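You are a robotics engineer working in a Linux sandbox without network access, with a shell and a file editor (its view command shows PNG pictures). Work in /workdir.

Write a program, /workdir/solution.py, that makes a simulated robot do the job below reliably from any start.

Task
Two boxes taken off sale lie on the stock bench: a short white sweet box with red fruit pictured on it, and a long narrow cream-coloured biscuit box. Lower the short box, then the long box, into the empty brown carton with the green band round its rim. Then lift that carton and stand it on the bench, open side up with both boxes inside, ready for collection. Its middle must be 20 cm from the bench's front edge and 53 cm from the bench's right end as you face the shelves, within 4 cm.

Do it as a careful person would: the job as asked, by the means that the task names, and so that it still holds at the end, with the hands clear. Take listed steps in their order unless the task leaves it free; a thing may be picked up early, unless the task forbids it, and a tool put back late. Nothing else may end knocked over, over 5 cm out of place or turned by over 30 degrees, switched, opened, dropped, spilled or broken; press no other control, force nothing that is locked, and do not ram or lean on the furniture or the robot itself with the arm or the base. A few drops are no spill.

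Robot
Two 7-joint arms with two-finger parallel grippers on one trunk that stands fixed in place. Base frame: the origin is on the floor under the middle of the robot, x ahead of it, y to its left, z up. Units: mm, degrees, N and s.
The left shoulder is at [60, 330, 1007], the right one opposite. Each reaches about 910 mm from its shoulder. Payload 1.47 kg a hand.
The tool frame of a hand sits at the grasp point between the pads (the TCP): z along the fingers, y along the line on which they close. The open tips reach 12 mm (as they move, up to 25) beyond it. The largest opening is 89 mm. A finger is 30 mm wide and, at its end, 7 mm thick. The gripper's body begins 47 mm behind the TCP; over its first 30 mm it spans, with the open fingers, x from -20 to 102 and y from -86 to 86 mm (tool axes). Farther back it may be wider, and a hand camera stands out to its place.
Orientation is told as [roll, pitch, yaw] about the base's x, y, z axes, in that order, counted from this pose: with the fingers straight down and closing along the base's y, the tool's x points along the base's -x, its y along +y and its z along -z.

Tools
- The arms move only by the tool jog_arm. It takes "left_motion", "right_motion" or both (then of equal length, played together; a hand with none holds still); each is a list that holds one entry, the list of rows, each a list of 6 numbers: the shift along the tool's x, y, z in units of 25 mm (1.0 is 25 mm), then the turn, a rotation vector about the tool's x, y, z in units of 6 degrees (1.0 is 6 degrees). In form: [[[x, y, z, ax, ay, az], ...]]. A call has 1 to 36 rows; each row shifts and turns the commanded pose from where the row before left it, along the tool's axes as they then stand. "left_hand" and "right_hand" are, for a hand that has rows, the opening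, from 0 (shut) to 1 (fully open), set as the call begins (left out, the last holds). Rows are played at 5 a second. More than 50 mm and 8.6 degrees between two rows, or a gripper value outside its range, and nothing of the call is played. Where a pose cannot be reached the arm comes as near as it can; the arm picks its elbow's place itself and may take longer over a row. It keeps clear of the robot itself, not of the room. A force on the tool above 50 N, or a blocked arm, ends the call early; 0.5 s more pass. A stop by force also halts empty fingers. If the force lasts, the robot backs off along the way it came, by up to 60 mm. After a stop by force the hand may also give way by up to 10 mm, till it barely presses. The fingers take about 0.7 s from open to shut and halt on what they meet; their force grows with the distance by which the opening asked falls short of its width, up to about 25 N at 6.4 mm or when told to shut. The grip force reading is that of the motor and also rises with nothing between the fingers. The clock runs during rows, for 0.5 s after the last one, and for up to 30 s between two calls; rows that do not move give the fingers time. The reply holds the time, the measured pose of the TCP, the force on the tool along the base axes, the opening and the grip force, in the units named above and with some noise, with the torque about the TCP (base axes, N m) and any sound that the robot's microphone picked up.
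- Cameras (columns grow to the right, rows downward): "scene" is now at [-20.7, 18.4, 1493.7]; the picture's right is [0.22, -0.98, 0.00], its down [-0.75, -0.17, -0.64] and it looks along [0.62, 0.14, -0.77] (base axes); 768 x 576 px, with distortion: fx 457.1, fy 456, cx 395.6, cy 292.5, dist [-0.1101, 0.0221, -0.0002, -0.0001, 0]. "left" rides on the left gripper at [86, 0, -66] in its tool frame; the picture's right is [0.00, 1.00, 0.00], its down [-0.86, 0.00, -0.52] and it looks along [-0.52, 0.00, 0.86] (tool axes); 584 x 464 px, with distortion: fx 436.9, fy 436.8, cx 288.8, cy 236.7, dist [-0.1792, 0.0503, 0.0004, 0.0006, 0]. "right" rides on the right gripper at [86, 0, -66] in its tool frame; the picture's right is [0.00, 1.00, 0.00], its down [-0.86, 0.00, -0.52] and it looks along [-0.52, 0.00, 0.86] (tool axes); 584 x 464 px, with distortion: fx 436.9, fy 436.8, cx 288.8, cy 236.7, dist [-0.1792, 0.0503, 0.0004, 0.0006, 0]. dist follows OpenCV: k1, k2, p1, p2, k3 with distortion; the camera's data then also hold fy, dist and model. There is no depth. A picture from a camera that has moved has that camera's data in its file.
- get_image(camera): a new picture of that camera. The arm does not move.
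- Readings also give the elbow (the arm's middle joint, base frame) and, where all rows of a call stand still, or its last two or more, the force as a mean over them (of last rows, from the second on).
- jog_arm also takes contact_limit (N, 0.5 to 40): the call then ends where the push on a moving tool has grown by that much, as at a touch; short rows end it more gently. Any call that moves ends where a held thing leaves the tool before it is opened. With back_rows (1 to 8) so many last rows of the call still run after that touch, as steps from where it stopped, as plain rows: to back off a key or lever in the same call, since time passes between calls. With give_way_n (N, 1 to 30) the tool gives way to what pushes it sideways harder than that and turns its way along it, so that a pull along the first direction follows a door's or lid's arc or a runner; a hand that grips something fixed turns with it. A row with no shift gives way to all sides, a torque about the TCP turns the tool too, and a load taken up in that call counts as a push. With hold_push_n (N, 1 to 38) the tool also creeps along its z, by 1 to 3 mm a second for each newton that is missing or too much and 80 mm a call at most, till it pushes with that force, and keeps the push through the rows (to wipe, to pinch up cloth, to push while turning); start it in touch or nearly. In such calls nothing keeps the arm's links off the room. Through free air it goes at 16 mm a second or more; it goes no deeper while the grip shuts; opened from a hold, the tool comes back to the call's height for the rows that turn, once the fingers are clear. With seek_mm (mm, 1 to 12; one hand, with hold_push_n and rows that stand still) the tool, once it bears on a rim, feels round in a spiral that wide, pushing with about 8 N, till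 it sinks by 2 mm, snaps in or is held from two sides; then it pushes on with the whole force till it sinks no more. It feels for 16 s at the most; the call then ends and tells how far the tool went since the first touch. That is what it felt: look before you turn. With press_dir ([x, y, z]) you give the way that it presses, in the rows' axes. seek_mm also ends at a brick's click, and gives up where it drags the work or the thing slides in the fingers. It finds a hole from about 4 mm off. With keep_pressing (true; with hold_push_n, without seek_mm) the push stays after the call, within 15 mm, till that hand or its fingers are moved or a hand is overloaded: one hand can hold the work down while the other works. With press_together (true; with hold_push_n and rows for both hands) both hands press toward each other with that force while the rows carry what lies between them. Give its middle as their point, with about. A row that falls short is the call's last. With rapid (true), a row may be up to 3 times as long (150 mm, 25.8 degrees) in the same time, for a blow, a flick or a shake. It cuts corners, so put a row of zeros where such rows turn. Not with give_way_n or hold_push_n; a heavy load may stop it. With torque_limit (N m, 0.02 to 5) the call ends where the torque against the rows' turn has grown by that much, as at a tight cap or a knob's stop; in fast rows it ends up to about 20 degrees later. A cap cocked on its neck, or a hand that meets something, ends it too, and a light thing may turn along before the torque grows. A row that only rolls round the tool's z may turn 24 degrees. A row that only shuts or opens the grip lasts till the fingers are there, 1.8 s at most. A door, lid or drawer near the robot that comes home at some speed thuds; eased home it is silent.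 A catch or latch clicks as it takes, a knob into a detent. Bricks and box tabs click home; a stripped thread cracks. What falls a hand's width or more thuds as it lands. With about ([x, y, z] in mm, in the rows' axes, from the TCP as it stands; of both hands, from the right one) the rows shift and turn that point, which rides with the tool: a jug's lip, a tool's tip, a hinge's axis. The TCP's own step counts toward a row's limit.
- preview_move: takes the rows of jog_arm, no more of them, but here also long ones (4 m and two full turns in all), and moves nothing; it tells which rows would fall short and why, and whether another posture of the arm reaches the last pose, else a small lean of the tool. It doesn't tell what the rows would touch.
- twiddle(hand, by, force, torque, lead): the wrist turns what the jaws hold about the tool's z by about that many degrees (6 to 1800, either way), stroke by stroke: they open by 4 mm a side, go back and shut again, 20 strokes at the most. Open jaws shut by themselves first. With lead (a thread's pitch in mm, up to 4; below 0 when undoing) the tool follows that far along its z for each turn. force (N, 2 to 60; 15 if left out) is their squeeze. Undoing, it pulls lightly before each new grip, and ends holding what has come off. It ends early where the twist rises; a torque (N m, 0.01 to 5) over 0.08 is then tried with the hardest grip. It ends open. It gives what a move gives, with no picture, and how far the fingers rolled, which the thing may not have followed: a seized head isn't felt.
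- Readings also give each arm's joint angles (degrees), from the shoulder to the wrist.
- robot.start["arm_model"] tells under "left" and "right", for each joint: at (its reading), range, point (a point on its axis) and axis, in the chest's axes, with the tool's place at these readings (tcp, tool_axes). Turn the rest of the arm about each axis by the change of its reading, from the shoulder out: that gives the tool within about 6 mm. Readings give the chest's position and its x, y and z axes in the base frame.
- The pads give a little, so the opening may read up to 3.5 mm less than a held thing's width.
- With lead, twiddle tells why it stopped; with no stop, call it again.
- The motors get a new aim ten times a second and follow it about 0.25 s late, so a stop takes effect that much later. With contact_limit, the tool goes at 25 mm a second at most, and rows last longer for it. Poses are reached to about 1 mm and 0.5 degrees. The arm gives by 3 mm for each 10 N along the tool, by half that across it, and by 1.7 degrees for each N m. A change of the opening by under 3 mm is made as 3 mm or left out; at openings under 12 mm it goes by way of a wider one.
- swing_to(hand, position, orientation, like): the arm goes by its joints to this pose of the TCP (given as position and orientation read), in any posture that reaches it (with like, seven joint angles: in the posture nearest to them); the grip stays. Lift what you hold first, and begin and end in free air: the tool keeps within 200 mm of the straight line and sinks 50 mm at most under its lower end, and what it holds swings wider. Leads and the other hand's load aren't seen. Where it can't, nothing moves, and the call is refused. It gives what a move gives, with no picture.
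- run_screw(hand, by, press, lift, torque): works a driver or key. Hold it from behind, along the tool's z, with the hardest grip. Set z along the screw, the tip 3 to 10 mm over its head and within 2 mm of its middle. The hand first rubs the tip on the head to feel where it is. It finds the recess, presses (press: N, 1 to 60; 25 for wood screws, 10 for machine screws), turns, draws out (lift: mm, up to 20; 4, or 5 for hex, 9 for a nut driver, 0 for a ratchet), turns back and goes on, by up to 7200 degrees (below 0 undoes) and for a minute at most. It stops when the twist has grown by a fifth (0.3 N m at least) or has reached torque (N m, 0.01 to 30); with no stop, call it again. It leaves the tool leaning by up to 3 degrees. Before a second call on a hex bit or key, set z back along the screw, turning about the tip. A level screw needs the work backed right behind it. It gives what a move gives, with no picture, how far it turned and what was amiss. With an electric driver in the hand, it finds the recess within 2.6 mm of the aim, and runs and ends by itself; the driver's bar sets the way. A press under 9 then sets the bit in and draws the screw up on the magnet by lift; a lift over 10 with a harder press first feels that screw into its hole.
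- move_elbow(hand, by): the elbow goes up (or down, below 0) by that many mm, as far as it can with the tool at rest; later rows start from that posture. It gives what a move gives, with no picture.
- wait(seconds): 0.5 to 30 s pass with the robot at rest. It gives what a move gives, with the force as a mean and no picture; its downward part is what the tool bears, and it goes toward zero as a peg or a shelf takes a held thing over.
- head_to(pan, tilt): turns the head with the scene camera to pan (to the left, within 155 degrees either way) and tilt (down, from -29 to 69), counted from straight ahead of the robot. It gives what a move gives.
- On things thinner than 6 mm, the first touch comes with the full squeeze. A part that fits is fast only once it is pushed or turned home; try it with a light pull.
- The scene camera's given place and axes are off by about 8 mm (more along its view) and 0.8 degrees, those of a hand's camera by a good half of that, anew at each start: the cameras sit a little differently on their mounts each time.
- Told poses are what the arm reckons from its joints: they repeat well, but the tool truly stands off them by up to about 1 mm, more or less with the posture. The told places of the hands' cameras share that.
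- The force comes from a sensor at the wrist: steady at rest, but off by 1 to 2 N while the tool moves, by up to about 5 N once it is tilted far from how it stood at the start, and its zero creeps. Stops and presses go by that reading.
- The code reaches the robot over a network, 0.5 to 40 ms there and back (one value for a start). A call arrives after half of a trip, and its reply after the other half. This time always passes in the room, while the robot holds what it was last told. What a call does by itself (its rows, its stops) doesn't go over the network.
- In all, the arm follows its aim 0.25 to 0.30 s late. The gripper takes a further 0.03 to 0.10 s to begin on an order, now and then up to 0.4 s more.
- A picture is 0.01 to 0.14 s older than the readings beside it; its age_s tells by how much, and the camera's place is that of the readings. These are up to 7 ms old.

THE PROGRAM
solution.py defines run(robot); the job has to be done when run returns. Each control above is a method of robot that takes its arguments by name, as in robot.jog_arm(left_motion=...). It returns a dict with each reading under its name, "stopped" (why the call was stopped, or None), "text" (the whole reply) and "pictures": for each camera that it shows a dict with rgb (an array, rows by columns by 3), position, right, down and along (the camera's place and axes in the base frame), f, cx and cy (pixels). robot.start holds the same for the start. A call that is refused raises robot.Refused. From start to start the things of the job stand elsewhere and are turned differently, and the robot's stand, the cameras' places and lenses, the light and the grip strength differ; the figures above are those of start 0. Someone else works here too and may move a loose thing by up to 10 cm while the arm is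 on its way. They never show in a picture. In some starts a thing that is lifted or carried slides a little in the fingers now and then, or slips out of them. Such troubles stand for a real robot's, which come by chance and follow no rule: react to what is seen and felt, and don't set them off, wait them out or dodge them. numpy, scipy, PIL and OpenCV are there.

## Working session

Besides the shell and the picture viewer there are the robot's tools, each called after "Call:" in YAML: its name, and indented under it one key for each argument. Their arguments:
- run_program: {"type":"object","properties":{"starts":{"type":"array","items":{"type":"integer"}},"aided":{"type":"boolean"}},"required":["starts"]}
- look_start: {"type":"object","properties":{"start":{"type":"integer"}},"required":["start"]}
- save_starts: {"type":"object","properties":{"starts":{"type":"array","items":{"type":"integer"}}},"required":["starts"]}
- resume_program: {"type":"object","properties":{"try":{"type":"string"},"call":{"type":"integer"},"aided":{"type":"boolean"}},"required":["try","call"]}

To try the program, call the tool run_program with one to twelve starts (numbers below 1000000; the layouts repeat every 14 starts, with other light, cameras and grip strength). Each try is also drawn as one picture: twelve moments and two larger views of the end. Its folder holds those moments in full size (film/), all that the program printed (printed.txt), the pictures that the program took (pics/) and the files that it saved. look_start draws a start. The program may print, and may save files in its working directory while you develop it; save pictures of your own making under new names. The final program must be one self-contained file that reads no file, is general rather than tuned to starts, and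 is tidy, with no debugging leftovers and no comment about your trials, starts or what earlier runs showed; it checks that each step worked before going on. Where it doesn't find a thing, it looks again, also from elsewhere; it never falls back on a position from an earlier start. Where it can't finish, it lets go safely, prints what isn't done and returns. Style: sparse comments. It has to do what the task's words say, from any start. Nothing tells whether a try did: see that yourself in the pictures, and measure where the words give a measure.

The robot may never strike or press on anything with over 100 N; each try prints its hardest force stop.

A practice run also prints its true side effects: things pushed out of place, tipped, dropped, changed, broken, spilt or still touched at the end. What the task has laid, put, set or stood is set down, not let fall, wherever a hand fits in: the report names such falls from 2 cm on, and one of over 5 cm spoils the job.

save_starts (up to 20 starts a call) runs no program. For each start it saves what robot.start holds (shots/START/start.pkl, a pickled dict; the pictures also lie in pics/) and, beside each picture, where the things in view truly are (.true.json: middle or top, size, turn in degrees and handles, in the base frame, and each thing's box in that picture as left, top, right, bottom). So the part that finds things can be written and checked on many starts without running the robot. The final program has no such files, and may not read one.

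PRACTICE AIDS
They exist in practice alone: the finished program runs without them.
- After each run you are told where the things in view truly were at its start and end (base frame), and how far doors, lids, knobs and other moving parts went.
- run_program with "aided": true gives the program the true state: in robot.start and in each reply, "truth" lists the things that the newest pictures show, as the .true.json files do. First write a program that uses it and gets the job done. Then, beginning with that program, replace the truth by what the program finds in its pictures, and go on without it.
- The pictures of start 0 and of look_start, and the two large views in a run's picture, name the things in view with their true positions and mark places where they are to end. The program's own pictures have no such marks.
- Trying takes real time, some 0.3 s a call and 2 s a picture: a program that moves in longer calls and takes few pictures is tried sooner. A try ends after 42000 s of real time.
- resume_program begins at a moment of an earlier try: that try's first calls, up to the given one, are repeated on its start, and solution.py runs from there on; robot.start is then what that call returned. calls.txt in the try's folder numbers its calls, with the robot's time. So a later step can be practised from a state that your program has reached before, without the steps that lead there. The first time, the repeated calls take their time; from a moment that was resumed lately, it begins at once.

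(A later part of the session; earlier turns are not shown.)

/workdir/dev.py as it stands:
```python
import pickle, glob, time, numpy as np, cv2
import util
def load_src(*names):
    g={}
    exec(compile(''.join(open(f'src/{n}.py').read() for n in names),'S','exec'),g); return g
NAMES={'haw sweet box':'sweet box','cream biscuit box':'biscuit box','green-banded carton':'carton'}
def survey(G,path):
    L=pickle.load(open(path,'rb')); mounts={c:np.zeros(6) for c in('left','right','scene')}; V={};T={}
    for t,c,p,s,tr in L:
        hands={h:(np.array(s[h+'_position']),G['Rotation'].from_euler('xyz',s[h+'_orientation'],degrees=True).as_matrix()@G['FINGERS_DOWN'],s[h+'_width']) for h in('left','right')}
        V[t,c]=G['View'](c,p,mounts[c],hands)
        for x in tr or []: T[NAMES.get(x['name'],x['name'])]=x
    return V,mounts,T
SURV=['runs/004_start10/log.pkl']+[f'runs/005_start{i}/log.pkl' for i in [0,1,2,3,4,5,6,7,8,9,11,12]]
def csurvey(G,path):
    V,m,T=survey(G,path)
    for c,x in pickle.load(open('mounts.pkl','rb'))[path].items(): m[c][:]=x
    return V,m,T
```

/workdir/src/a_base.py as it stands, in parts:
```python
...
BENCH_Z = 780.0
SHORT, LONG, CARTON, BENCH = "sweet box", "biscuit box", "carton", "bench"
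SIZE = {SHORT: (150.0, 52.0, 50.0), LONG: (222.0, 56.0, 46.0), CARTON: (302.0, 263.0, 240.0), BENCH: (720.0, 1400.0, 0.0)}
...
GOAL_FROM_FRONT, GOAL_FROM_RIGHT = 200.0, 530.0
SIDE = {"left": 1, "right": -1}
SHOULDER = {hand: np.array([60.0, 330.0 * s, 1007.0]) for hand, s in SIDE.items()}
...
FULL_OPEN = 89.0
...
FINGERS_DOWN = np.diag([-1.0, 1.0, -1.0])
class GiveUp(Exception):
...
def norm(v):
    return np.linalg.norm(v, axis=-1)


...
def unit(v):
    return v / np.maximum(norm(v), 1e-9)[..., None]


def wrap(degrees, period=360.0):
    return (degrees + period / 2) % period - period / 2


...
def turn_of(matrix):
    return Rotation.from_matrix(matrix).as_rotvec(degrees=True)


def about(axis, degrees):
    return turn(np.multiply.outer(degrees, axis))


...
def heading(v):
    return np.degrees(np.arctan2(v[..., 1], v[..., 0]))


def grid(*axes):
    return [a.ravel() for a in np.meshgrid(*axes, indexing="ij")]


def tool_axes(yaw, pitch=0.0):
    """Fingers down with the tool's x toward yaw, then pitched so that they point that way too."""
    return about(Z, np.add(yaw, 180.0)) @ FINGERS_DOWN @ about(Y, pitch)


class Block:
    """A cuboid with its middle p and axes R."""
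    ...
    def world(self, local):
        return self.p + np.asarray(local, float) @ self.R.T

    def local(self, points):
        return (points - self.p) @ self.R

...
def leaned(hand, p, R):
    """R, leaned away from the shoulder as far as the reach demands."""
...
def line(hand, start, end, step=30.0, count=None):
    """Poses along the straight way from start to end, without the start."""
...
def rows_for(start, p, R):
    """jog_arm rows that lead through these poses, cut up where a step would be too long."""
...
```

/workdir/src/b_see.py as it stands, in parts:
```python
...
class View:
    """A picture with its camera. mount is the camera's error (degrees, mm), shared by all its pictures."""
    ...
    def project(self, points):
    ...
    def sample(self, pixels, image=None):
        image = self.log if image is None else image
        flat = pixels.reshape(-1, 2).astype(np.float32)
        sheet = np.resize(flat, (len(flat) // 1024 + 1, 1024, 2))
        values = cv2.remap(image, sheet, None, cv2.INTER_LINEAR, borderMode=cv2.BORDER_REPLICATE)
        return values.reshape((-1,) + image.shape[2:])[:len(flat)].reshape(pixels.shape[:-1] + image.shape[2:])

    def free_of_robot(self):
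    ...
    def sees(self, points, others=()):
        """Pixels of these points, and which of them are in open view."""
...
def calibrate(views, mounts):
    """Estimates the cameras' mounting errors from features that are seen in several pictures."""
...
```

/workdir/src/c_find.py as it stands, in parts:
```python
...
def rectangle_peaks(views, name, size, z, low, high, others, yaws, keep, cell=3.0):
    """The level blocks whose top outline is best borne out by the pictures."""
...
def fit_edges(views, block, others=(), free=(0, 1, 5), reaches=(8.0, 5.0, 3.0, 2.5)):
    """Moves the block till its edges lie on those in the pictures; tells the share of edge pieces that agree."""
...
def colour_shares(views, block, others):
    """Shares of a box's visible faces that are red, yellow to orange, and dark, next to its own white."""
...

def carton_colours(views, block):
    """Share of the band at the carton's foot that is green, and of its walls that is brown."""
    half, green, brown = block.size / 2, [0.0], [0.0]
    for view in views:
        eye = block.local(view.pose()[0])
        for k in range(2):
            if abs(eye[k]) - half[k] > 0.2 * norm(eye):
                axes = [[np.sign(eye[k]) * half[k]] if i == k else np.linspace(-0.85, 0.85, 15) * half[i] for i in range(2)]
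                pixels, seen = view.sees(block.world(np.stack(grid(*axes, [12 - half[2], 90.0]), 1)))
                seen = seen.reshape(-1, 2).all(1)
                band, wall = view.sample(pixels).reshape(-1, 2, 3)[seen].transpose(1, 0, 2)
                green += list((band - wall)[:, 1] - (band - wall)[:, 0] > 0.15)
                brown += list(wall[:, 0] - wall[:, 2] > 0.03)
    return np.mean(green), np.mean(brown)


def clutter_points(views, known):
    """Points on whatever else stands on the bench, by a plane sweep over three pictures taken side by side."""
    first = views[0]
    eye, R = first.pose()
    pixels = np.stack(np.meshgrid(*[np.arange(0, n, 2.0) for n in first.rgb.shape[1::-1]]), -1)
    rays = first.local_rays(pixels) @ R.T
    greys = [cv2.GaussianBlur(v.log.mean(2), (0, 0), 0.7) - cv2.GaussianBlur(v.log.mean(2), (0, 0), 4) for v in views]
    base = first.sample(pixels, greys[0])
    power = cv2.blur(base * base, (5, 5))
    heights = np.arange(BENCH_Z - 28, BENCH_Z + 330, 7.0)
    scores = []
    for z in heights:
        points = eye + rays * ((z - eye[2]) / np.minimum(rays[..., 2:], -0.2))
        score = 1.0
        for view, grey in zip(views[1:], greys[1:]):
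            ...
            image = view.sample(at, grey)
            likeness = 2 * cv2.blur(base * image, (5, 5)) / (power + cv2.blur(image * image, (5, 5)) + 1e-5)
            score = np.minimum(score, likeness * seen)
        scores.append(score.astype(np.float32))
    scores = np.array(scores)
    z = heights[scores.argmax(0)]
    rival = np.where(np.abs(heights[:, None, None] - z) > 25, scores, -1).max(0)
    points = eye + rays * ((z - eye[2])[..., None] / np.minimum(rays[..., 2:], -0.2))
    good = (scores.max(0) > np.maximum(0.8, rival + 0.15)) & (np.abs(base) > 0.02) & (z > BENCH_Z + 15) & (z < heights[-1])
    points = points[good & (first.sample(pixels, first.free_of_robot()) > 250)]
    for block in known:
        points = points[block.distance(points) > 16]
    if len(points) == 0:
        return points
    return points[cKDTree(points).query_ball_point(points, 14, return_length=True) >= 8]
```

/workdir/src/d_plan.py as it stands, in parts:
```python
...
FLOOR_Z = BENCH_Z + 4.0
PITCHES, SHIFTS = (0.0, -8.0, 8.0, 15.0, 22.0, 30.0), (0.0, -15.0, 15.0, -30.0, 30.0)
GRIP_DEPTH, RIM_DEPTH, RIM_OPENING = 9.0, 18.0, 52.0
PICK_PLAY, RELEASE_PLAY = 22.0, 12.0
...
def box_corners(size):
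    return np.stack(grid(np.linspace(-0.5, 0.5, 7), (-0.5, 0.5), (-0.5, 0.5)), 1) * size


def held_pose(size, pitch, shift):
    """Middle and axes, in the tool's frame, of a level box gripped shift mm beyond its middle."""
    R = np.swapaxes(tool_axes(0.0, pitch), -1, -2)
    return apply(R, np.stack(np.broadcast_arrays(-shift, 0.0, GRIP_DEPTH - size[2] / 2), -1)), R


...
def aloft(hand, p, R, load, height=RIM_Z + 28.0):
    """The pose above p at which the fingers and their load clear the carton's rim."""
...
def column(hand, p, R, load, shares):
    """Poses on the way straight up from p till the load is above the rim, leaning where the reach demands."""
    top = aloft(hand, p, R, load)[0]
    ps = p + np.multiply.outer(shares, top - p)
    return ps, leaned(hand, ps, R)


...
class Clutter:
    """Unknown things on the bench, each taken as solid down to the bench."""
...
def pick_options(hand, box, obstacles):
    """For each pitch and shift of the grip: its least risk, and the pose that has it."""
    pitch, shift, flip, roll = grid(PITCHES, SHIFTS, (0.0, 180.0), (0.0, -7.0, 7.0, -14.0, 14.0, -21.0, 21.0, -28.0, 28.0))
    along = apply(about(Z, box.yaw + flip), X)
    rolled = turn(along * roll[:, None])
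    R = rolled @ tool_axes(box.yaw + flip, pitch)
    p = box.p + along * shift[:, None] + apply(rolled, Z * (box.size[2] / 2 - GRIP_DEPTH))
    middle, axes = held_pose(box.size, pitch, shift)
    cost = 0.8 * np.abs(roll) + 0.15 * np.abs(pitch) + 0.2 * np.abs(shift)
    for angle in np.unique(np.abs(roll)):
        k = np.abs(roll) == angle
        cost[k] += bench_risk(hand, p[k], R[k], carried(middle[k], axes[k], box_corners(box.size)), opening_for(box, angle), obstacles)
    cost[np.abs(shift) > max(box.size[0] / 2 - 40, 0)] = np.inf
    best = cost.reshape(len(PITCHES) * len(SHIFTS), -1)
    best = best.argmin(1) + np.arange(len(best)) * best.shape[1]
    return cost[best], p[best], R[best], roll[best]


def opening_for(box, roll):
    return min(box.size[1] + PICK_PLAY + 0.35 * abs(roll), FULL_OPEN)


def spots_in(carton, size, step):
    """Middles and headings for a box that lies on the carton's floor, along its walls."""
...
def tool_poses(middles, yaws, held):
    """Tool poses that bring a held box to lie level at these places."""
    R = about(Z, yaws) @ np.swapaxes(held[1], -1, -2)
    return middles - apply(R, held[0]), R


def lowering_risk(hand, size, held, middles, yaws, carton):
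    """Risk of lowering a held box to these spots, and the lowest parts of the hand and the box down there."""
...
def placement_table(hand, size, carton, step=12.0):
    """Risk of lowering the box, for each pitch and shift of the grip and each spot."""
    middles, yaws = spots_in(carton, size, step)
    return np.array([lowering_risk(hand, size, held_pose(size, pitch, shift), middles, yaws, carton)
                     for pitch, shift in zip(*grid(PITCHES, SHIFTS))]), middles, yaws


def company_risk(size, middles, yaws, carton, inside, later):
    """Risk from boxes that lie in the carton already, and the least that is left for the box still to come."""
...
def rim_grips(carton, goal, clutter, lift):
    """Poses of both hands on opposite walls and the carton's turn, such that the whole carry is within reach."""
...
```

```bash
cd /workdir; python3 - <<'EOF'
s=open('src/c_find.py').read()
a=s.index('def carton_colours'); b=s.index('def clutter_points')
s=s[:a]+'''def green_share(views, block):
    """Share of the band at a carton's foot that is greener than the wall above it."""
    half, green = block.size / 2, [False]
    for view in views:
        eye = block.local(view.pose()[0])
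        for k in range(2):
            if abs(eye[k]) - half[k] > 0.2 * norm(eye):
                axes = [[np.sign(eye[k]) * half[k]] if i == k else np.linspace(-0.85, 0.85, 15) * half[i] for i in range(2)]
                pixels, seen = view.sees(block.world(np.stack(grid(*axes, [12 - half[2], 90.0]), 1)))
                band, wall = view.sample(pixels).reshape(-1, 2, 3)[seen.reshape(-1, 2).all(1)].transpose(1, 0, 2)
                green += list((band - wall)[:, 1] - (band - wall)[:, 0] > 0.15)
    return np.mean(green)


def looks_like(name, views, block, others):
    if name == CARTON:
        return green_share(views, block) > 0.5
    if name == BENCH:
        return True
    red, _, dark = colour_shares(views, block, others)
    return dark < 0.25 and (red > 0.04 if name == SHORT else red < 0.03)


def search(name, views, low, high, others, base=BENCH_Z, sizes=None):
    """The best match for a thing that stands on the level base with its middle between low and high, and its quality."""
    yaws, cell = (np.arange(-9, 9.1, 0.75), 5.0) if name == BENCH else (np.arange(0, 180, 3.0), 3.0)
    best = (None, 0.0)
    for size in sizes or [SIZE[name]]:
        for peak in rectangle_peaks(views, name, size, base + size[2], low, high, others, yaws, 4, cell):
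            block, quality, count = fit_edges(views, peak, others)
            if quality > best[1] and count >= 8 and looks_like(name, views, block, others):
                best = block, quality
    return best


def fit_held(views, box, tool):
    """Where a held box sits: it can only slide along the pads and turn about the line that they close on."""
    trials = [box]
    for x, z, angle in zip(*grid((-30, -15, 0, 15, 30), (0, 12), (-24, -12, 0, 12, 24))):
        swing = about(tool[1][:, 1], angle)
        trials.append(Block(box.name, box.size, tool[0] + swing @ (box.p - tool[0] + tool[1] @ [x, 0, z]), swing @ box.R))
    rough = sorted((fit_edges(views, t, (), (0, 2, 4), (9.0, 5.0)) for t in trials), key=lambda fit: -fit[1])
    return max((fit_edges(views, b, (), (0, 2, 4), (4.0, 2.5)) for b, _, _ in rough[:4]), key=lambda fit: fit[1])[:2]


'''+s[b:]
open('src/c_find.py','w').write(s)
EOF
cat > src/e_job.py <<'EOF'

# ---------------------------------------------------------------- the job

class Mishap(Exception):
    """A step went wrong, and is to be tried again after a new look."""


def other(hand):
    return "left" if hand == "right" else "right"


def watch_pose(hand):
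    """Out of the other arm's way, with the camera on the middle of the bench."""
    return np.array([460.0, 370.0 * SIDE[hand], 1260.0]), tool_axes(105.0 * SIDE[hand], -12.0)


def look_pose(hand, target, height=1400.0):
    """A pose with the hand's camera as nearly above the target as the arm allows."""
    out = (target - SHOULDER[hand]) * [1, 1, 0]
    eye = SHOULDER[hand] * [1, 1, 0] + unit(out) * np.clip(norm(out) - 30, 470, 640) + Z * height
    sight = target - eye
    R = tool_axes(heading(out), 31.0 + np.degrees(np.arctan2(sight @ unit(out), -sight[2])).clip(-10, 20))
    return eye - R @ [86.0, 0.0, -66.0], R


class Job:
    def __init__(self, robot):
        self.robot, self.reading = robot, robot.start
        self.mounts = {camera: np.zeros(6) for camera in ("left", "right", "scene")}
        self.things, self.packed, self.holding = {}, [], {}
        self.clutter = Clutter(np.zeros((0, 3)))

    # ---- readings and moves

    def pose(self, hand):
        turned = Rotation.from_euler("xyz", self.reading[hand + "_orientation"], degrees=True).as_matrix()
        return np.array(self.reading[hand + "_position"], float), turned @ FINGERS_DOWN

    def width(self, hand):
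        return float(self.reading[hand + "_width"])

    def view(self, camera, picture=None):
        picture = picture or self.robot.get_image(camera=camera)["pictures"][camera]
        return View(camera, picture, self.mounts[camera], {hand: (*self.pose(hand), self.width(hand)) for hand in SIDE})

    def views(self, *cameras):
        self.reading = self.robot.wait(seconds=0.5)
        return [self.view(camera) for camera in cameras]

    def play(self, rows, **options):
        """Plays the hands' rows together; tells why the arms were stopped, if they were."""
        count = max(map(len, rows.values()))
        for first in range(0, count, 36):
            motion = {hand + "_motion": [(r + [[0.0] * 6] * (count - len(r)))[first:first + 36]] for hand, r in rows.items()}
            self.reading = self.robot.jog_arm(**motion, **options)
            if self.reading["stopped"]:
                return self.reading["stopped"]
        return None

    def follow(self, paths, **options):
        return self.play({hand: rows_for(self.pose(hand), *path) for hand, path in paths.items()}, **options)

    def travel(self, paths, **options):
        """Follows paths that are meant to be free."""
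        stopped = self.follow(paths, **options)
        if stopped:
            raise Mishap(f"a move was stopped: {stopped}")
        for hand, (p, R) in paths.items():
            now = self.pose(hand)
            if norm(now[0] - p[-1]) > 8 or norm(turn_of(now[1].T @ R[-1])) > 4:
                raise Mishap(f"the {hand} arm fell short")

    def move(self, targets, step=32.0, **options):
        count = max(len(line(hand, self.pose(hand), end, step)[0]) for hand, end in targets.items())
        paths = {hand: line(hand, self.pose(hand), end, count=count) for hand, end in targets.items()}
        self.travel({hand: (p, leaned(hand, p, R)) for hand, (p, R) in paths.items()}, **options)

    def set_fingers(self, openings):
        self.play({hand: [[0.0] * 6] * 4 for hand in openings},
                  **{hand + "_hand": float(np.clip(w / FULL_OPEN, 0, 1)) for hand, w in openings.items()})

    def load(self, hand):
        """The lowest points of the hand and of what it holds, in the tool's frame."""
        tips = np.stack(grid((-15, 15), (-52, 52), [25.0]), 1)
        box = self.holding.get(hand)
        return tips if box is None else box.world(box_corners(box.size))

    def cross(self, hand, p, R):
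        """Goes to the place above p, keeping the hand and its load just above the carton's rim."""
        here = self.pose(hand)
        ps, Rs = line(hand, here, (np.r_[p[:2], here[0][2]], R), step=22.0)
        self.travel({hand: aloft(hand, ps, Rs, self.load(hand))})

    def park(self, *hands):
        self.move({hand: watch_pose(hand) for hand in hands}, **{hand + "_hand": 1.0 for hand in hands})

    # ---- looking

    def survey(self):
        views = [self.view(camera, picture) for camera, picture in self.robot.start["pictures"].items()]
        self.reading = self.robot.head_to(pan=-4, tilt=48)
        for x, y, z, yaw, pitch in ((470, 230, 1250, -100, 8), (540, 320, 1280, 0, 33)):
            self.move({hand: (np.array([x, s * y, z], float), tool_axes(s * yaw, pitch)) for hand, s in SIDE.items()})
            views += self.views("left", "right")
        self.park(*SIDE)
        views += self.views("left", "right", "scene")
        calibrate(views, self.mounts)
        for name in (CARTON, BENCH, SHORT, LONG):
            self.find(name, views[3:])

    def others(self, name):
        return [self.things[CARTON]] if name != CARTON and CARTON in self.things else []

    def find(self, name, views, within=None):
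        """Looks for a thing on the whole bench, or within that distance of where it was last seen."""
        low, high = ((550, -300), (950, 250)) if name == BENCH else ((300, -800), (1000, 720))
        if within:
            low, high = self.things[name].p[:2] - within, self.things[name].p[:2] + within
        block, quality = search(name, views, low, high, self.others(name))
        self.note("find", name, block, quality, views)
        if quality > 0.5:
            self.things[name] = block
        return quality > 0.5

    def note(self, *what):
        pass

    def inspect(self, name):
        """Looks at a box and its surroundings from above."""
        box = self.things[name]
        hand = "left" if box.p[1] > self.things[CARTON].p[1] else "right"
        p, R = look_pose(hand, box.p)
        views = []
        for offset in ((0, 0, 0), (-70, 0, 0), (-25, 70 * SIDE[hand], 0)):
            self.move({hand: (p + offset, R)})
            views += self.views(hand)
        wide = self.views("scene", other(hand))
        if not self.find(CARTON, views[-1:] + wide, 150) or not self.find(name, views + wide, 150):
            raise Mishap(f"the {name} is not where it was")
        points = clutter_points(views, [self.things[n] for n in (CARTON, SHORT, LONG) if n in self.things])
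        self.clutter = Clutter(np.vstack([self.clutter.points, points]))
        self.note("clutter", points, views)
        return hand

    # ---- boxes

    def obstacles(self, name):
        return [self.clutter] + [self.things[n] for n in (CARTON, SHORT, LONG) if n != name and n in self.things]

    def company(self, name, size, middles, yaws):
        later = ("left", np.array(SIZE[LONG])) if name == SHORT else None
        return company_risk(size, middles, yaws, self.things[CARTON], [self.things[n] for n in self.packed], later)

    def pick(self, name, hand):
        box, carton = self.things[name], self.things[CARTON]
        cost, ps, Rs, rolls = pick_options(hand, box, self.obstacles(name))
        table, middles, yaws = placement_table(hand, box.size, carton)
        total = cost + (table + self.company(name, box.size, middles, yaws)).min(1)
        k = total.argmin()
        pitch, shift = [a[k] for a in grid(PITCHES, SHIFTS)]
        self.note("plan", cost[k], total[k], pitch, shift, rolls[k])
        if not np.isfinite(total[k]):
            raise GiveUp("no plan")
        p, R = ps[k], Rs[k]
        held = Block(name, box.size, *held_pose(box.size, pitch, shift))
        path = column(hand, p, R, held.world(box_corners(box.size)), np.linspace(1, 0, 13))
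        self.move({hand: (path[0][0] + 30 * Z, path[1][0])}, **{hand + "_hand": opening_for(box, rolls[k]) / FULL_OPEN})
        self.travel({hand: (path[0][:8], path[1][:8])}, contact_limit=8.0)
        views = self.views(hand, "scene")
        if not self.find(name, views, 150) or norm(self.things[name].p - box.p) > 6 or abs(wrap(self.things[name].yaw - box.yaw, 180)) > 4:
            raise Mishap(f"the {name} has moved")
        self.travel({hand: (path[0][8:], path[1][8:])}, contact_limit=6.0)
        self.set_fingers({hand: 0})
        if abs(self.width(hand) - box.size[1]) > 8:
            raise Mishap(f"the fingers missed the {name}")
        self.holding[hand] = held
        self.note("gripped", self.views(hand, "scene"))
        self.travel({hand: (path[0][-2::-1], path[1][-2::-1])})
        return tool_poses(middles, yaws, (held.p, held.R)), (table[k] + self.company(name, box.size, middles, yaws)).argmin()

    def check_hold(self, hand, views):
        held, (p, R) = self.holding[hand], self.pose(hand)
        if self.width(hand) < held.size[1] - 12:
            raise Mishap(f"the {held.name} slipped out")
        box, quality = fit_held(views, Block(held.name, held.size, p + R @ held.p, R @ held.R), (p, R))
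        new = Block(held.name, held.size, R.T @ (box.p - p), R.T @ box.R)
        self.note("held", held, new, box, quality, views)
        if quality > 0.5:
            self.holding[hand] = new

    def lower(self, name, hand):
        views = self.views(hand, "scene", other(hand))
        self.check_hold(hand, views)
        if not self.find(CARTON, views, 150):
            raise Mishap("the carton is not where it was")
        held, carton = self.holding[hand], self.things[CARTON]
        middles, yaws = spots_in(carton, held.size, 6.0)
        cost = lowering_risk(hand, held.size, (held.p, held.R), middles, yaws, carton) + self.company(name, held.size, middles, yaws)
        k = cost.argmin()
        self.note("spot", cost[k], carton.local(middles[k]), yaws[k])
        p, R = tool_poses(middles[k], yaws[k], (held.p, held.R))
        self.cross(hand, p, R)
        ps, Rs = column(hand, p, R, self.load(hand), np.linspace(1, -0.04, 14))
        stopped = self.follow({hand: (ps, Rs)}, contact_limit=6.0)
        self.note("down", stopped, self.pose(hand)[0] - p)
        if self.pose(hand)[0][2] > p[2] + 14:
            raise Mishap(f"the {name} did not go down")
        self.set_fingers({hand: held.size[1] + RELEASE_PLAY})
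        del self.holding[hand]
        self.travel({hand: (ps[-3::-1], Rs[-3::-1])})
        self.things[name] = Block(name, held.size, middles[k], about(Z, yaws[k]))
        self.packed.append(name)

    def pack(self, name):
        hand = self.inspect(name)
        (ps, Rs), k = self.pick(name, hand)
        self.cross(hand, ps[k], Rs[k])
        self.lower(name, hand)
        self.move({hand: look_pose(hand, self.things[CARTON].p * [1, 1, 0] + BENCH_Z * Z)})
        views = self.views(hand, "scene")
        self.find(CARTON, views, 150)
        c = self.things[CARTON]
        for n in self.packed:
            block, quality = search(n, views, c.p[:2] - 130, c.p[:2] + 130, [c], FLOOR_Z)
            self.note("find", n, block, quality, views)
            if quality > 0.5:
                self.things[n] = block
        self.park(hand)

    # ---- carton

    def goal(self):
        bench = self.things[BENCH]
        return bench.world([GOAL_FROM_FRONT - bench.size[0] / 2, GOAL_FROM_RIGHT - bench.size[1] / 2, 0])

    def deliver(self, lift=55.0):
        self.find(CARTON, self.views("left", "right", "scene"), 150)
        carton = self.things[CARTON]
        cost, grips, spin = rim_grips(carton, self.goal(), self.clutter, lift)
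        self.note("rim", cost, spin, grips)
        self.move({hand: (p + 75 * Z, R) for hand, (p, R) in grips.items()}, **{hand + "_hand": RIM_OPENING / FULL_OPEN for hand in SIDE})
        self.find(CARTON, self.views("left", "right", "scene"), 150)
        self.move(grips, contact_limit=6.0)
        self.set_fingers({hand: 0 for hand in SIDE})
        self.note("gripped", self.views("left", "right", "scene"))
        start = {hand: self.pose(hand) for hand in SIDE}
        shift = (self.goal() - carton.p) * [1, 1, 0]

        def path(shares, heights):
            spun = about(Z, spin * np.array(shares, float))
            return {hand: (carton.p + np.outer(shares, shift) + np.outer(heights, Z) + spun @ (p - carton.p), spun @ R) for hand, (p, R) in start.items()}

        self.travel(path([0] * 6, lift * np.array([0.08, 0.25, 0.5, 0.75, 0.92, 1])))
        self.note("lifted", self.views("scene"))
        count = int(norm(shift) / 14) + 4
        self.travel(path((1 - np.cos(np.linspace(0, np.pi, count + 1)[1:])) / 2, [lift] * count))
        self.note("carried", self.views("scene"))
        stopped = self.follow(path([1] * 5, np.linspace(lift, -8, 6)[1:]), contact_limit=6.0)
        self.note("down", stopped, [self.pose(h)[0][2] - start[h][0][2] for h in SIDE])
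        self.set_fingers({hand: RIM_OPENING for hand in SIDE})
        self.move({hand: (self.pose(hand)[0] + 75 * Z, self.pose(hand)[1]) for hand in SIDE})
        self.park(*SIDE)
        self.find(CARTON, self.views("left", "right", "scene"))
        print("off goal", (self.things[CARTON].p - self.goal())[:2])


def run(robot):
    job = Job(robot)
    try:
        job.survey()
        for name in (SHORT, LONG):
            job.pack(name)
        job.deliver()
    except (GiveUp, Mishap) as trouble:
        print("Not done:", trouble)
EOF
cat > src/z_dev.py <<'EOF'

import pickle, time
np.set_printoptions(precision=1, suppress=True, linewidth=200)
_N={'haw sweet box':SHORT,'cream biscuit box':LONG,'green-banded carton':CARTON}
_LOG=[];_T={};_F=[None]
def say(*a): print(*a,file=_F[0],flush=True)
class Spy:
    def __init__(s,r): s.r=r; s.start=r.start; s.Refused=r.Refused; s.n=0; s.t=0
    def __getattr__(s,k):
        def f(**kw):
            out=getattr(s.r,k)(**kw); s.n+=1; s.t=out.get('time_s',s.t)
            for x in out.get('truth') or []:
                if x['name'] in _N: _T[_N[x['name']]]=x
            if k=='jog_arm':
                hs=[h for h in SIDE if h+'_motion' in kw]
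                say('    #%d t%.1f'%(s.n,s.t),*['%s %s %s w%.1f F%s'%(h[0],out[h+'_position'],out[h+'_orientation'],out[h+'_width'],out[h+'_wrist_force']) for h in hs],out['stopped'] or '',*[l for l in out['text'].split('\n') if 'sound' in l or 'hear' in l or 'short' in l])
            return out
        return f
def _pack(x):
    if isinstance(x,View): return ('View',x.camera,dict(rgb=cv2.imencode('.png',x.rgb)[1],position=x.told_p,right=x.told_R[:,0],down=x.told_R[:,1],along=x.told_R[:,2],f=x.focal[0],fy=x.focal[1],cx=x.centre[0],cy=x.centre[1],dist=x.dist),x.mount.copy(),x.hands)
    if isinstance(x,Block): return ('Block',x.name,x.size,x.p,x.R)
    if isinstance(x,(list,tuple)): return [_pack(y) for y in x]
    return x
def _err(b):
    t=_T.get(b.name)
    if t is None: return ''
    return 'err %s %.1f tilt %s'%(b.p-t['centre'],wrap(b.yaw-t['yaw']-(0 if b.name==LONG else 90),180),t.get('tilt'))
def _note(self,*w):
    _LOG.append((self.robot.n,_pack(w),dict(_T),{k:_pack(v) for k,v in self.things.items()}))
    if w[0]=='find': say('find',w[1],'q%.2f'%w[3],*([] if w[2] is None else [w[2].p,'%.1f'%w[2].yaw,_err(w[2])]),'views',len(w[4]))
    elif w[0]=='held': say('held',w[1].p,'->',w[2].p,turn_of(w[2].R@w[1].R.T),'q%.2f'%w[4],_err(w[3]))
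    elif w[0]=='clutter': say('clutter',len(w[1]))
    elif w[0]=='rim': say('rim',w[1],w[2],w[3] and {h:(p,round(float(np.degrees(np.arccos(min(1,-R[2,2])))))) for h,(p,R) in w[3].items()})
    else: say(*[('%.1f'%x if isinstance(x,float) else x) for x in w if not(isinstance(x,list) and x and isinstance(x[0],View))])
Job.note=_note
_run=run
def run(robot):
    _F[0]=open('trace.txt','w'); t=time.process_time()
    try: _run(Spy(robot))
    finally:
        say('cpu',time.process_time()-t); pickle.dump(_LOG,open('log.pkl','wb'))
EOF
cat > mk.sh <<'EOF'
cat src/a_base.py src/b_see.py src/c_find.py src/d_plan.py src/e_job.py src/z_dev.py > solution.py; python3 -c "import solution"
EOF
sh mk.sh
```

```text
(no output)
```

Call:
run_program:
  starts: [0]
  aided: true

```text
start 0: the program ran to its end; ended at 56 s after 33 calls; force stops 0; side effects: haw box is still touched; picture: runs/006_start0/film.png
truly, at the start (base frame, mm): haw sweet box middle [726.0, -246.0, 805.0], turned -145.0 degrees; green-banded carton middle [606.0, 53.0, 900.0], turned -164.0 degrees; cream biscuit box middle [557.0, 414.0, 803.0], turned 80.0 degrees; stock bench top [767.0, -50.0, 780.0], turned -90.0 degrees
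truly, at the end (base frame, mm): haw sweet box middle [726.0, -246.0, 805.0]; green-banded carton middle [606.0, 53.0, 900.0], turned -164.0 degrees; cream biscuit box middle [557.0, 414.0, 803.0], turned 80.0 degrees; stock bench top [767.0, -50.0, 780.0], turned -90.0 degrees; picking basket middle [995.0, -260.0, 855.0], turned -90.0 degrees; delivery card middle [963.0, -20.0, 780.0], turned -90.0 degrees; sponge middle [870.0, 110.0, 796.0], turned 0.0 degrees; layered toast pack middle [892.0, -514.0, 979.0], turned -90.0 degrees; rubber stamp middle [1065.0, -60.0, 819.0], turned -90.0 degrees; surface spray trigger middle [698.0, 610.0, 1005.0], turned to -0.0 degrees (shut 0.0, open 20.0); left flap of the carton of toast middle [960.0, -439.0, 1092.0], turned to 5.0 degrees (shut -90.0, open 60.0); soft roll pack middle [759.0, -652.0, 800.0], turned -95.0 degrees; carton of toast middle [960.0, -575.0, 900.0], turned -90.0 degrees
truly, parts that move: front flap of the carton of toast turns from -90 (shut) to 60 (open) degrees: 9 at the start, 9 to 9 on the way, 9 at the end; surface spray trigger turns from 0 (shut) to 20 (open) degrees: -0 at the start, -0 to -0 on the way, -0 at the end; left flap of the carton of toast turns from -90 (shut) to 60 (open) degrees: 5 at the start, 5 to 5 on the way, 5 at the end
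Not done: the fingers missed the sweet box
```

```bash
cd /workdir; cat runs/006_start0/trace.txt; cat >> dev.py <<'EOF'
def unpack(G,x):
    if isinstance(x,tuple) and x and isinstance(x[0],str) and x[0]=='View':
        p=dict(x[2]); p['rgb']=cv2.imdecode(p['rgb'],1); return G['View'](x[1],p,x[3],x[4])
    if isinstance(x,tuple) and x and isinstance(x[0],str) and x[0]=='Block': return G['Block'](*x[1:])
    if isinstance(x,list): return [unpack(G,y) for y in x]
    return x
def runlog(G,d): return [(n,unpack(G,w),T,{k:unpack(G,v) for k,v in th.items()}) for n,w,T,th in pickle.load(open(f'runs/{d}/log.pkl','rb'))]
def draw(G,v,blocks=(),pts=None,mask=False,size=(584,464)):
    im=np.clip(255*(v.rgb[:,:,::-1]/255.)**.8,0,255).astype(np.uint8)
    if mask:
        cs,_=cv2.findContours(v.free_of_robot(),cv2.RETR_LIST,cv2.CHAIN_APPROX_NONE); cv2.drawContours(im,cs,-1,(255,255,0),1)
    for b,col in zip(blocks,[(255,0,255),(0,255,0),(0,255,255),(0,0,255)]*3):
        if b is None: continue
        for e in G['edge_pieces'](b.size)[0]:
            P=b.world(e); p,R=v.pose()
            if ((P-p)@R[:,2]).min()>20: cv2.polylines(im,[np.round(v.project(P)*8).astype(np.int32)],False,col,1,cv2.LINE_AA,3)
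    if pts is not None and len(pts):
        cols=cv2.applyColorMap(np.clip((pts[:,2]-780)*255/300,0,255).astype(np.uint8)[:,None],cv2.COLORMAP_JET)[:,0]
        for q,c in zip(v.project(pts),cols): cv2.circle(im,(int(q[0]),int(q[1])),1,[int(k) for k in c],-1)
    return cv2.resize(im,size,interpolation=cv2.INTER_AREA)
def sheet(ims,cols=3,path='view/a.png'):
    ims=list(ims)+[np.zeros_like(ims[0])]*(-len(ims)%cols)
    cv2.imwrite(path,np.vstack([np.hstack(ims[i:i+cols]) for i in range(0,len(ims),cols)]))
ALL=('a_base','b_see','c_find','d_plan','e_job')
EOF
python3 -c "
from dev import *
G=load_src(*ALL); L=runlog(G,'006_start0')
c=[w for n,w,_,_ in L if w[0]=='clutter'][0]
f=[w for n,w,_,_ in L if w[0]=='find'][-1]
sheet([draw(G,c[2][0],pts=c[1],mask=True)]+[draw(G,v,[f[2]],mask=True) for v in f[4]])
"
```

```text
    #2 t4.2 l [469.8, 229.9, 1250.3] [-0.2, 8.0, 80.1] w88.7 F[-0.1, 0.1, 0.2] r [470.1, -230.4, 1250.1] [0.0, 8.0, -79.9] w88.7 F[-0.6, -0.2, 0.3] 
    #6 t9.0 l [540.3, 319.6, 1279.6] [0.1, 32.9, 179.9] w88.7 F[0.0, -0.3, -0.1] r [540.1, -320.1, 1280.7] [-0.2, 32.7, 179.7] w88.7 F[0.3, -1.0, 0.1] 
    #10 t14.0 l [459.7, 369.7, 1259.5] [-0.2, -12.0, -74.5] w88.7 F[0.2, -0.1, -0.1] r [459.9, -370.4, 1259.2] [-0.5, -12.2, 74.8] w88.7 F[-0.2, 0.0, -0.4] 
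find carton q0.68 [606.4  54.6 900. ] 105.7 err [0.4 1.6 0. ] -0.3 tilt 0 views 7
find bench q0.72 [770.3 -27.7 780. ] 0.1  views 7
find sweet box q0.78 [ 726.1 -243.7  805. ] 125.3 err [0.1 2.3 0. ] 0.3 tilt 0 views 7
find biscuit box q0.82 [557.3 415.6 803. ] 79.8 err [0.3 1.6 0. ] -0.2 tilt 0 views 7
    #15 t27.7 r [661.1, -252.1, 1296.4] [0.3, 33.7, -172.6] w88.7 F[-0.1, -1.9, 0.9] 
    #18 t29.9 r [590.5, -251.9, 1295.8] [0.1, 34.0, -172.4] w88.7 F[0.5, -1.5, -0.5] 
    #21 t32.2 r [635.9, -322.7, 1296.7] [0.1, 33.9, -172.7] w88.7 F[0.0, -1.5, 0.2] 
find carton q0.69 [606.7  54.7 900. ] 105.9 err [0.7 1.7 0. ] -0.1 tilt 0 views 3
find sweet box q0.82 [ 725.8 -243.6  805. ] 125.4 err [-0.2  2.4  0. ] 0.4 tilt 0 views 5
clutter 1442
plan 8.5 48.0 -8.0 -30.0 0.0
    #27 t40.0 r [708.3, -218.1, 1128.0] [-14.2, -1.1, 126.5] w73.9 F[0.0, -0.4, 0.5] 
    #28 t48.2 r [708.7, -219.1, 935.9] [-0.4, -7.9, 125.6] w73.9 F[-0.2, -0.4, 0.0] 
find sweet box q0.63 [ 724.5 -243.9  805. ] 125.9 err [-1.5  2.1  0. ] 0.9 tilt 0 views 2
    #32 t54.6 r [707.7, -219.1, 821.0] [0.1, -8.3, 125.0] w73.9 F[-0.3, -0.2, -0.3] 
    #33 t56.4 r [708.3, -219.2, 821.9] [0.1, -8.3, 125.1] w29.9 F[-0.3, -0.1, 4.5] 
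cpu 11.995141105999998
```

View /workdir/view/a.png

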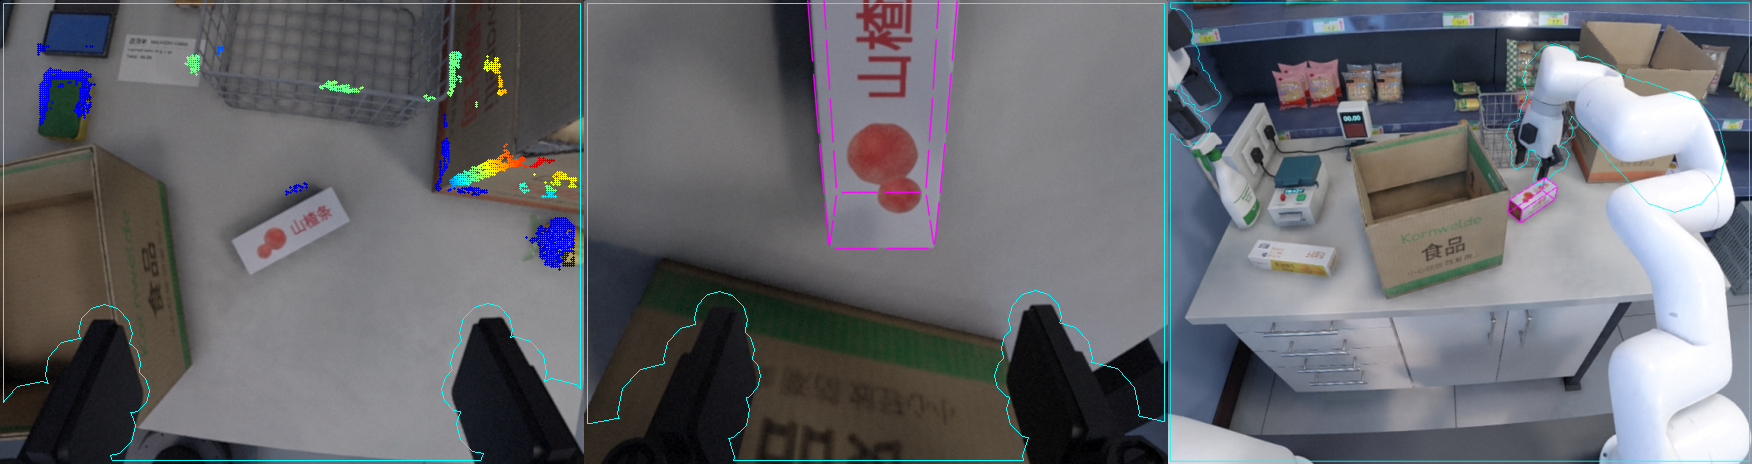

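```bash
cd /workdir; ls runs/006_start0/film; python3 -c "
import cv2; im=cv2.imread('runs/006_start0/film.png'); print(im.shape); cv2.imwrite('view/a.png',im[-620:])"
```

```text
00_0s.png
01_5s.png
02_14s.png
03_15s.png
04_28s.png
05_33s.png
06_34s.png
07_40s.png
08_48s.png
09_49s.png
10_55s.png
11_56s.png
(1000, 1280, 3)
```

View /workdir/view/a.png

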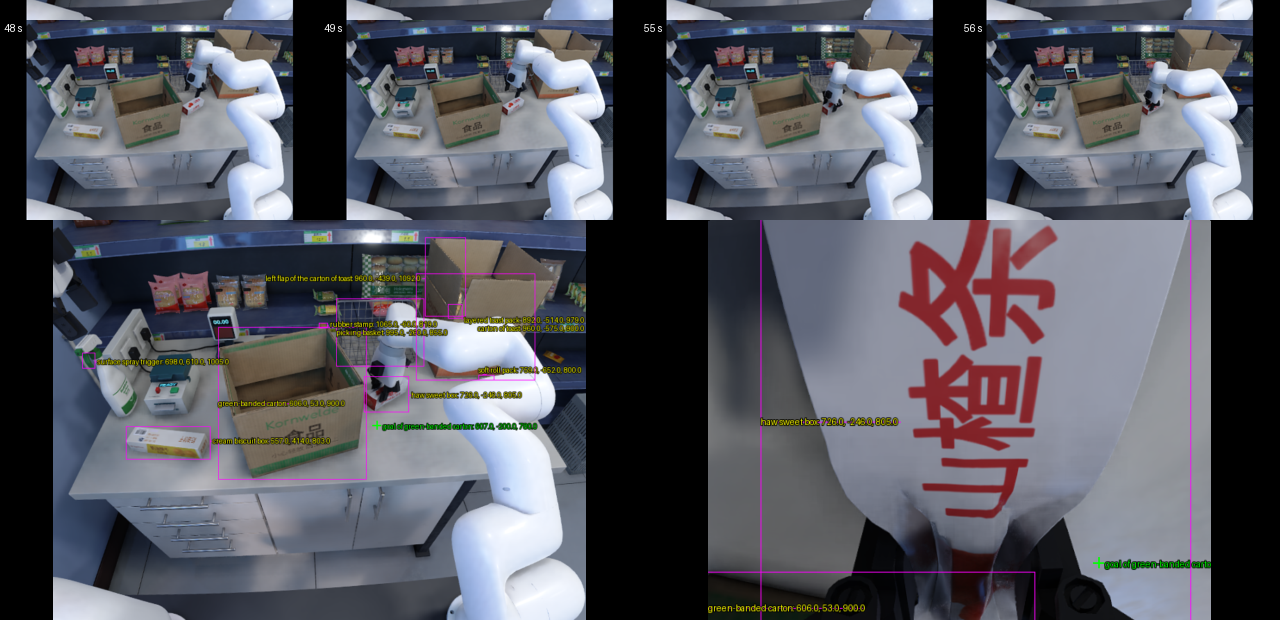

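```bash
cd /workdir; cat > src/x1.py <<'EOF'
def run(robot):
    def f(w):
        r=robot.jog_arm(right_motion=[[[0]*6]*4],right_hand=w/89.)
        print(w,r['right_width'],r['right_gripper_force'],r['right_wrist_force'],[l for l in r['text'].split('\n') if not l.startswith(('left','right','chest','head','time'))]); return r
    def lift():
        r=robot.jog_arm(right_motion=[[[0,0,-.2,0,0,0]]*2+[[0]*6]*4]); print('   up',r['right_width'],r['right_gripper_force'],r['right_wrist_force'],r['right_ft_torque'],r['stopped'])
        robot.get_image(camera='right')
        r=robot.jog_arm(right_motion=[[[0,0,.2,0,0,0]]*2+[[0]*6]*2])
    f(60);f(56)
    for w in (52,50.5,49,47,45,42):
        f(w); lift(); f(58); robot.get_image(camera='right')
EOF
cp src/x1.py solution.py; sed -n 30,33p runs/006_start0/calls.txt
```

```text
30 49.3 s get_image
31 49.3 s get_image
32 54.6 s jog_arm
33 56.4 s jog_arm
```

Call:
resume_program:
  try: "006_start0"
  call: 32
  aided: true

```text
start 0: the program ran to its end; ended at 95 s after 38 calls; force stops 0; side effects: none; picture: runs/007_start0/film.png
truly, at the start (base frame, mm): haw sweet box middle [726.0, -246.0, 805.0], turned -145.0 degrees; green-banded carton middle [606.0, 53.0, 900.0], turned -164.0 degrees; cream biscuit box middle [557.0, 414.0, 803.0], turned 80.0 degrees; stock bench top [767.0, -50.0, 780.0], turned -90.0 degrees
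truly, at the end (base frame, mm): haw sweet box middle [726.0, -247.0, 805.0]; green-banded carton middle [606.0, 53.0, 900.0], turned -164.0 degrees; cream biscuit box middle [557.0, 414.0, 803.0], turned 80.0 degrees; stock bench top [767.0, -50.0, 780.0], turned -90.0 degrees; picking basket middle [995.0, -260.0, 855.0], turned -90.0 degrees; layered toast pack middle [892.0, -514.0, 979.0], turned -90.0 degrees; rubber stamp middle [1065.0, -60.0, 819.0], turned -90.0 degrees; surface spray trigger middle [698.0, 610.0, 1005.0], turned to -0.0 degrees (shut 0.0, open 20.0); left flap of the carton of toast middle [960.0, -439.0, 1092.0], turned to 5.0 degrees (shut -90.0, open 60.0); soft roll pack middle [759.0, -652.0, 800.0], turned -95.0 degrees; carton of toast middle [960.0, -575.0, 900.0], turned -90.0 degrees
truly, parts that move: front flap of the carton of toast turns from -90 (shut) to 60 (open) degrees: 9 at the start, 9 to 9 on the way, 9 at the end; surface spray trigger turns from 0 (shut) to 20 (open) degrees: -0 at the start, -0 to -0 on the way, -0 at the end; left flap of the carton of toast turns from -90 (shut) to 60 (open) degrees: 5 at the start, 5 to 5 on the way, 5 at the end
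60 60.0 0.1 [-0.4, -0.4, -0.1] []
56 56.0 0.1 [-0.5, -0.1, 0.0] []
52 51.9 0.1 [-0.6, -0.5, 0.3] []
   up 51.9 0.4 [-0.3, -0.6, 0.0] [0.09, 0.01, -0.01] None
58 58.0 0.0 [-0.6, -0.3, 0.2] []
50.5 50.5 1.8 [-0.3, -0.4, 0.6] []
   up 50.5 1.1 [-0.2, -0.3, -1.2] [0.08, 0.0, -0.01] None
58 57.7 0.0 [-0.1, 0.1, 0.1] []
49 49.6 2.6 [0.1, -0.3, 0.5] []
   up 49.6 2.5 [0.3, 0.2, -1.0] [0.0, 0.06, 0.01] None
58 57.7 0.0 [0.0, 0.0, 0.4] []
47 48.4 4.1 [-0.5, 0.2, 0.6] []
   up 48.4 3.9 [-0.2, -0.2, -1.0] [0.06, -0.02, -0.01] None
58 58.3 0.0 [-0.1, -0.4, 0.1] []
45 46.1 6.6 [-0.2, -0.3, 1.2] []
   up 46.1 5.3 [-0.1, -0.4, -0.7] [0.07, 0.0, -0.01] None
58 58.0 0.1 [-0.1, -0.6, 0.5] []
42 44.1 6.4 [0.5, 0.1, 2.4] []
   up 43.5 5.3 [0.0, -0.2, -0.7] [0.04, 0.01, -0.01] None
58 58.0 0.0 [0.0, -0.2, 0.1] []
```

```bash
cd /workdir; python3 -c "
from dev import *
f=sorted(glob.glob('runs/007_start0/pics/*_right.png')); print(len(f)); f=f[-12:]
sheet([cv2.resize(cv2.imread(x),(292,232),interpolation=cv2.INTER_AREA) for x in f[0::2]+f[1::2]],6)"
```

```text
12
```

View /workdir/view/a.png

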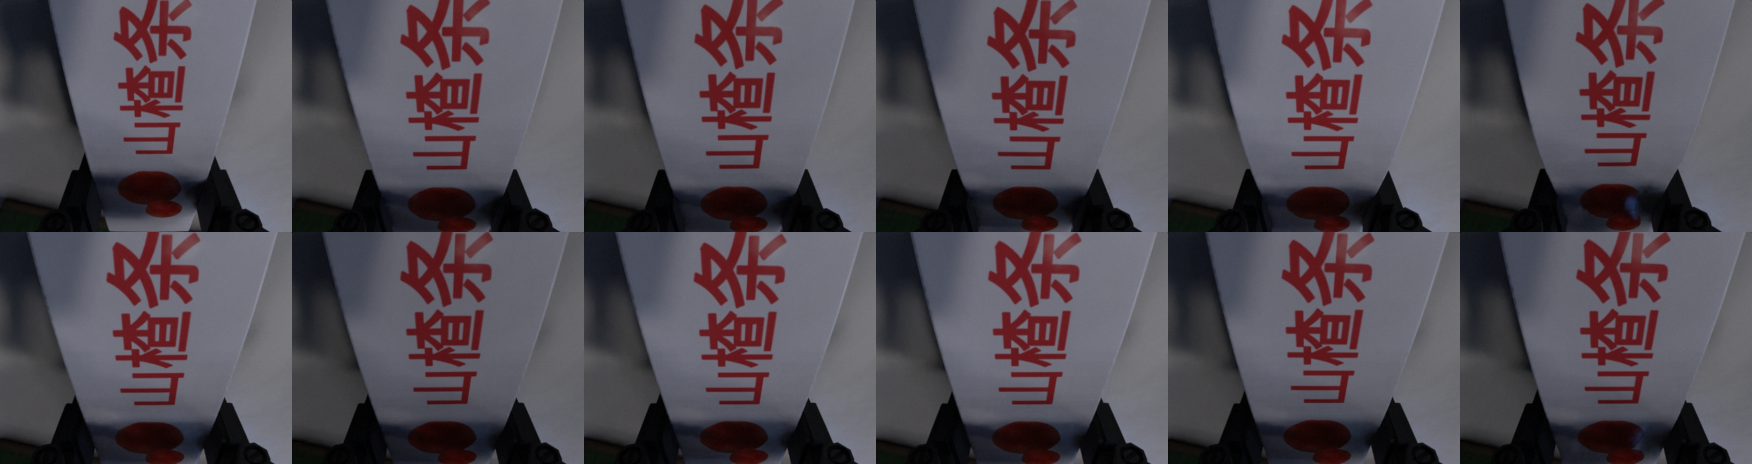

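```bash
cd /workdir; python3 - <<'EOF'
s=open('src/e_job.py').read()
s=s.replace('''        self.set_fingers({hand: 0})
        if abs(self.width(hand) - box.size[1]) > 8:
''','''        self.set_fingers({hand: box.size[1] - 4.5})
        if self.reading[hand + "_gripper_force"] < 1.2:
''')
s=s.replace("if self.width(hand) < held.size[1] - 12:","if self.reading[hand + '_gripper_force'] < 0.8:")
s=s.replace("stopped = self.follow({hand: (ps, Rs)}, contact_limit=6.0)","stopped = self.follow({hand: (ps[:-3], Rs[:-3])}, contact_limit=4.0) or self.follow({hand: (ps[-3:], Rs[-3:])}, contact_limit=2.5)")
open('src/e_job.py','w').write(s)
s=open('src/d_plan.py').read()
s=s.replace("(0.0, -15.0, 15.0, -30.0, 30.0)","(0.0, -10.0, 10.0, -20.0, 20.0)").replace("0.2 * np.abs(shift)","0.03 * shift ** 2")
open('src/d_plan.py','w').write(s)
s=open('src/c_find.py').read()
s=s.replace("cv2.GaussianBlur(v.log.mean(2), (0, 0), 4)","cv2.GaussianBlur(v.log.mean(2), (0, 0), 3)").replace("(z > BENCH_Z + 15)","(z > BENCH_Z + 22)")
open('src/c_find.py','w').write(s)
s=open('src/z_dev.py').read()
s=s.replace("w%.1f F%s'","w%.1f g%.1f F%s'").replace("out[h+'_width'],","out[h+'_width'],out[h+'_gripper_force'],")
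open('src/z_dev.py','w').write(s)
EOF
sh mk.sh
```

```text
(no output)
```

Call:
run_program:
  starts: [0]
  aided: true

```text
start 0: the program crashed; ended at 67 s after 42 calls; force stops 0; side effects: haw box is still touched; picture: runs/008_start0/film.png
truly, at the start (base frame, mm): haw sweet box middle [726.0, -246.0, 805.0], turned -145.0 degrees; green-banded carton middle [606.0, 53.0, 900.0], turned -164.0 degrees; cream biscuit box middle [557.0, 414.0, 803.0], turned 80.0 degrees; stock bench top [767.0, -50.0, 780.0], turned -90.0 degrees
truly, at the end (base frame, mm): haw sweet box middle [574.0, 97.0, 1098.0]; green-banded carton middle [606.0, 53.0, 900.0], turned -164.0 degrees; cream biscuit box middle [557.0, 414.0, 803.0], turned 80.0 degrees; stock bench top [767.0, -50.0, 780.0], turned -90.0 degrees; surface spray trigger middle [698.0, 610.0, 1005.0], turned to -0.0 degrees (shut 0.0, open 20.0); sponge middle [870.0, 110.0, 796.0], turned 0.0 degrees; print key middle [724.0, 420.0, 851.0], slid to -0.0 (shut 0.0, open 4.0)
truly, parts that move: front flap of the carton of toast turns from -90 (shut) to 60 (open) degrees: 9 at the start, 9 to 9 on the way, 9 at the end; surface spray trigger turns from 0 (shut) to 20 (open) degrees: -0 at the start, -0 to -0 on the way, -0 at the end; left flap of the carton of toast turns from -90 (shut) to 60 (open) degrees: 5 at the start, 5 to 5 on the way, 5 at the end; print key slides from 0 (shut) to 4 (open) mm: -0 at the start, -0 to -0 on the way, -0 at the end
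Traceback (most recent call last):
  File "solution.py", line 1032, in run
    try: _run(Spy(robot))
         ~~~~^^^^^^^^^^^^
  File "solution.py", line 990, in run
    job.pack(name)
    ~~~~~~~~^^^^^^
  File "solution.py", line 936, in pack
    self.lower(name, hand)
    ~~~~~~~~~~^^^^^^^^^^^^
  File "solution.py", line 911, in lower
    self.check_hold(hand, views)
    ~~~~~~~~~~~~~~~^^^^^^^^^^^^^
  File "solution.py", line 905, in check_hold
    self.note("held", held, new, box, quality, views)
    ~~~~~~~~~^^^^^^^^^^^^^^^^^^^^^^^^^^^^^^^^^^^^^^^^
  File "solution.py", line 1024, in _note
    elif w[0]=='held': say('held',w[1].p,'->',w[2].p,turn_of(w[2].R@w[1].R.T),'q%.2f'%w[4],_err(w[3]))
                                                                                           ~~~~^^^^^^
  File "solution.py", line 1020, in _err
    return 'err %s %.1f tilt %s'%(b.p-t['centre'],wrap(b.yaw-t['yaw']-(0 if b.name==LONG else 90),180),t.get('tilt'))
                                                             ~^^^^^^^
KeyError: 'yaw'
```

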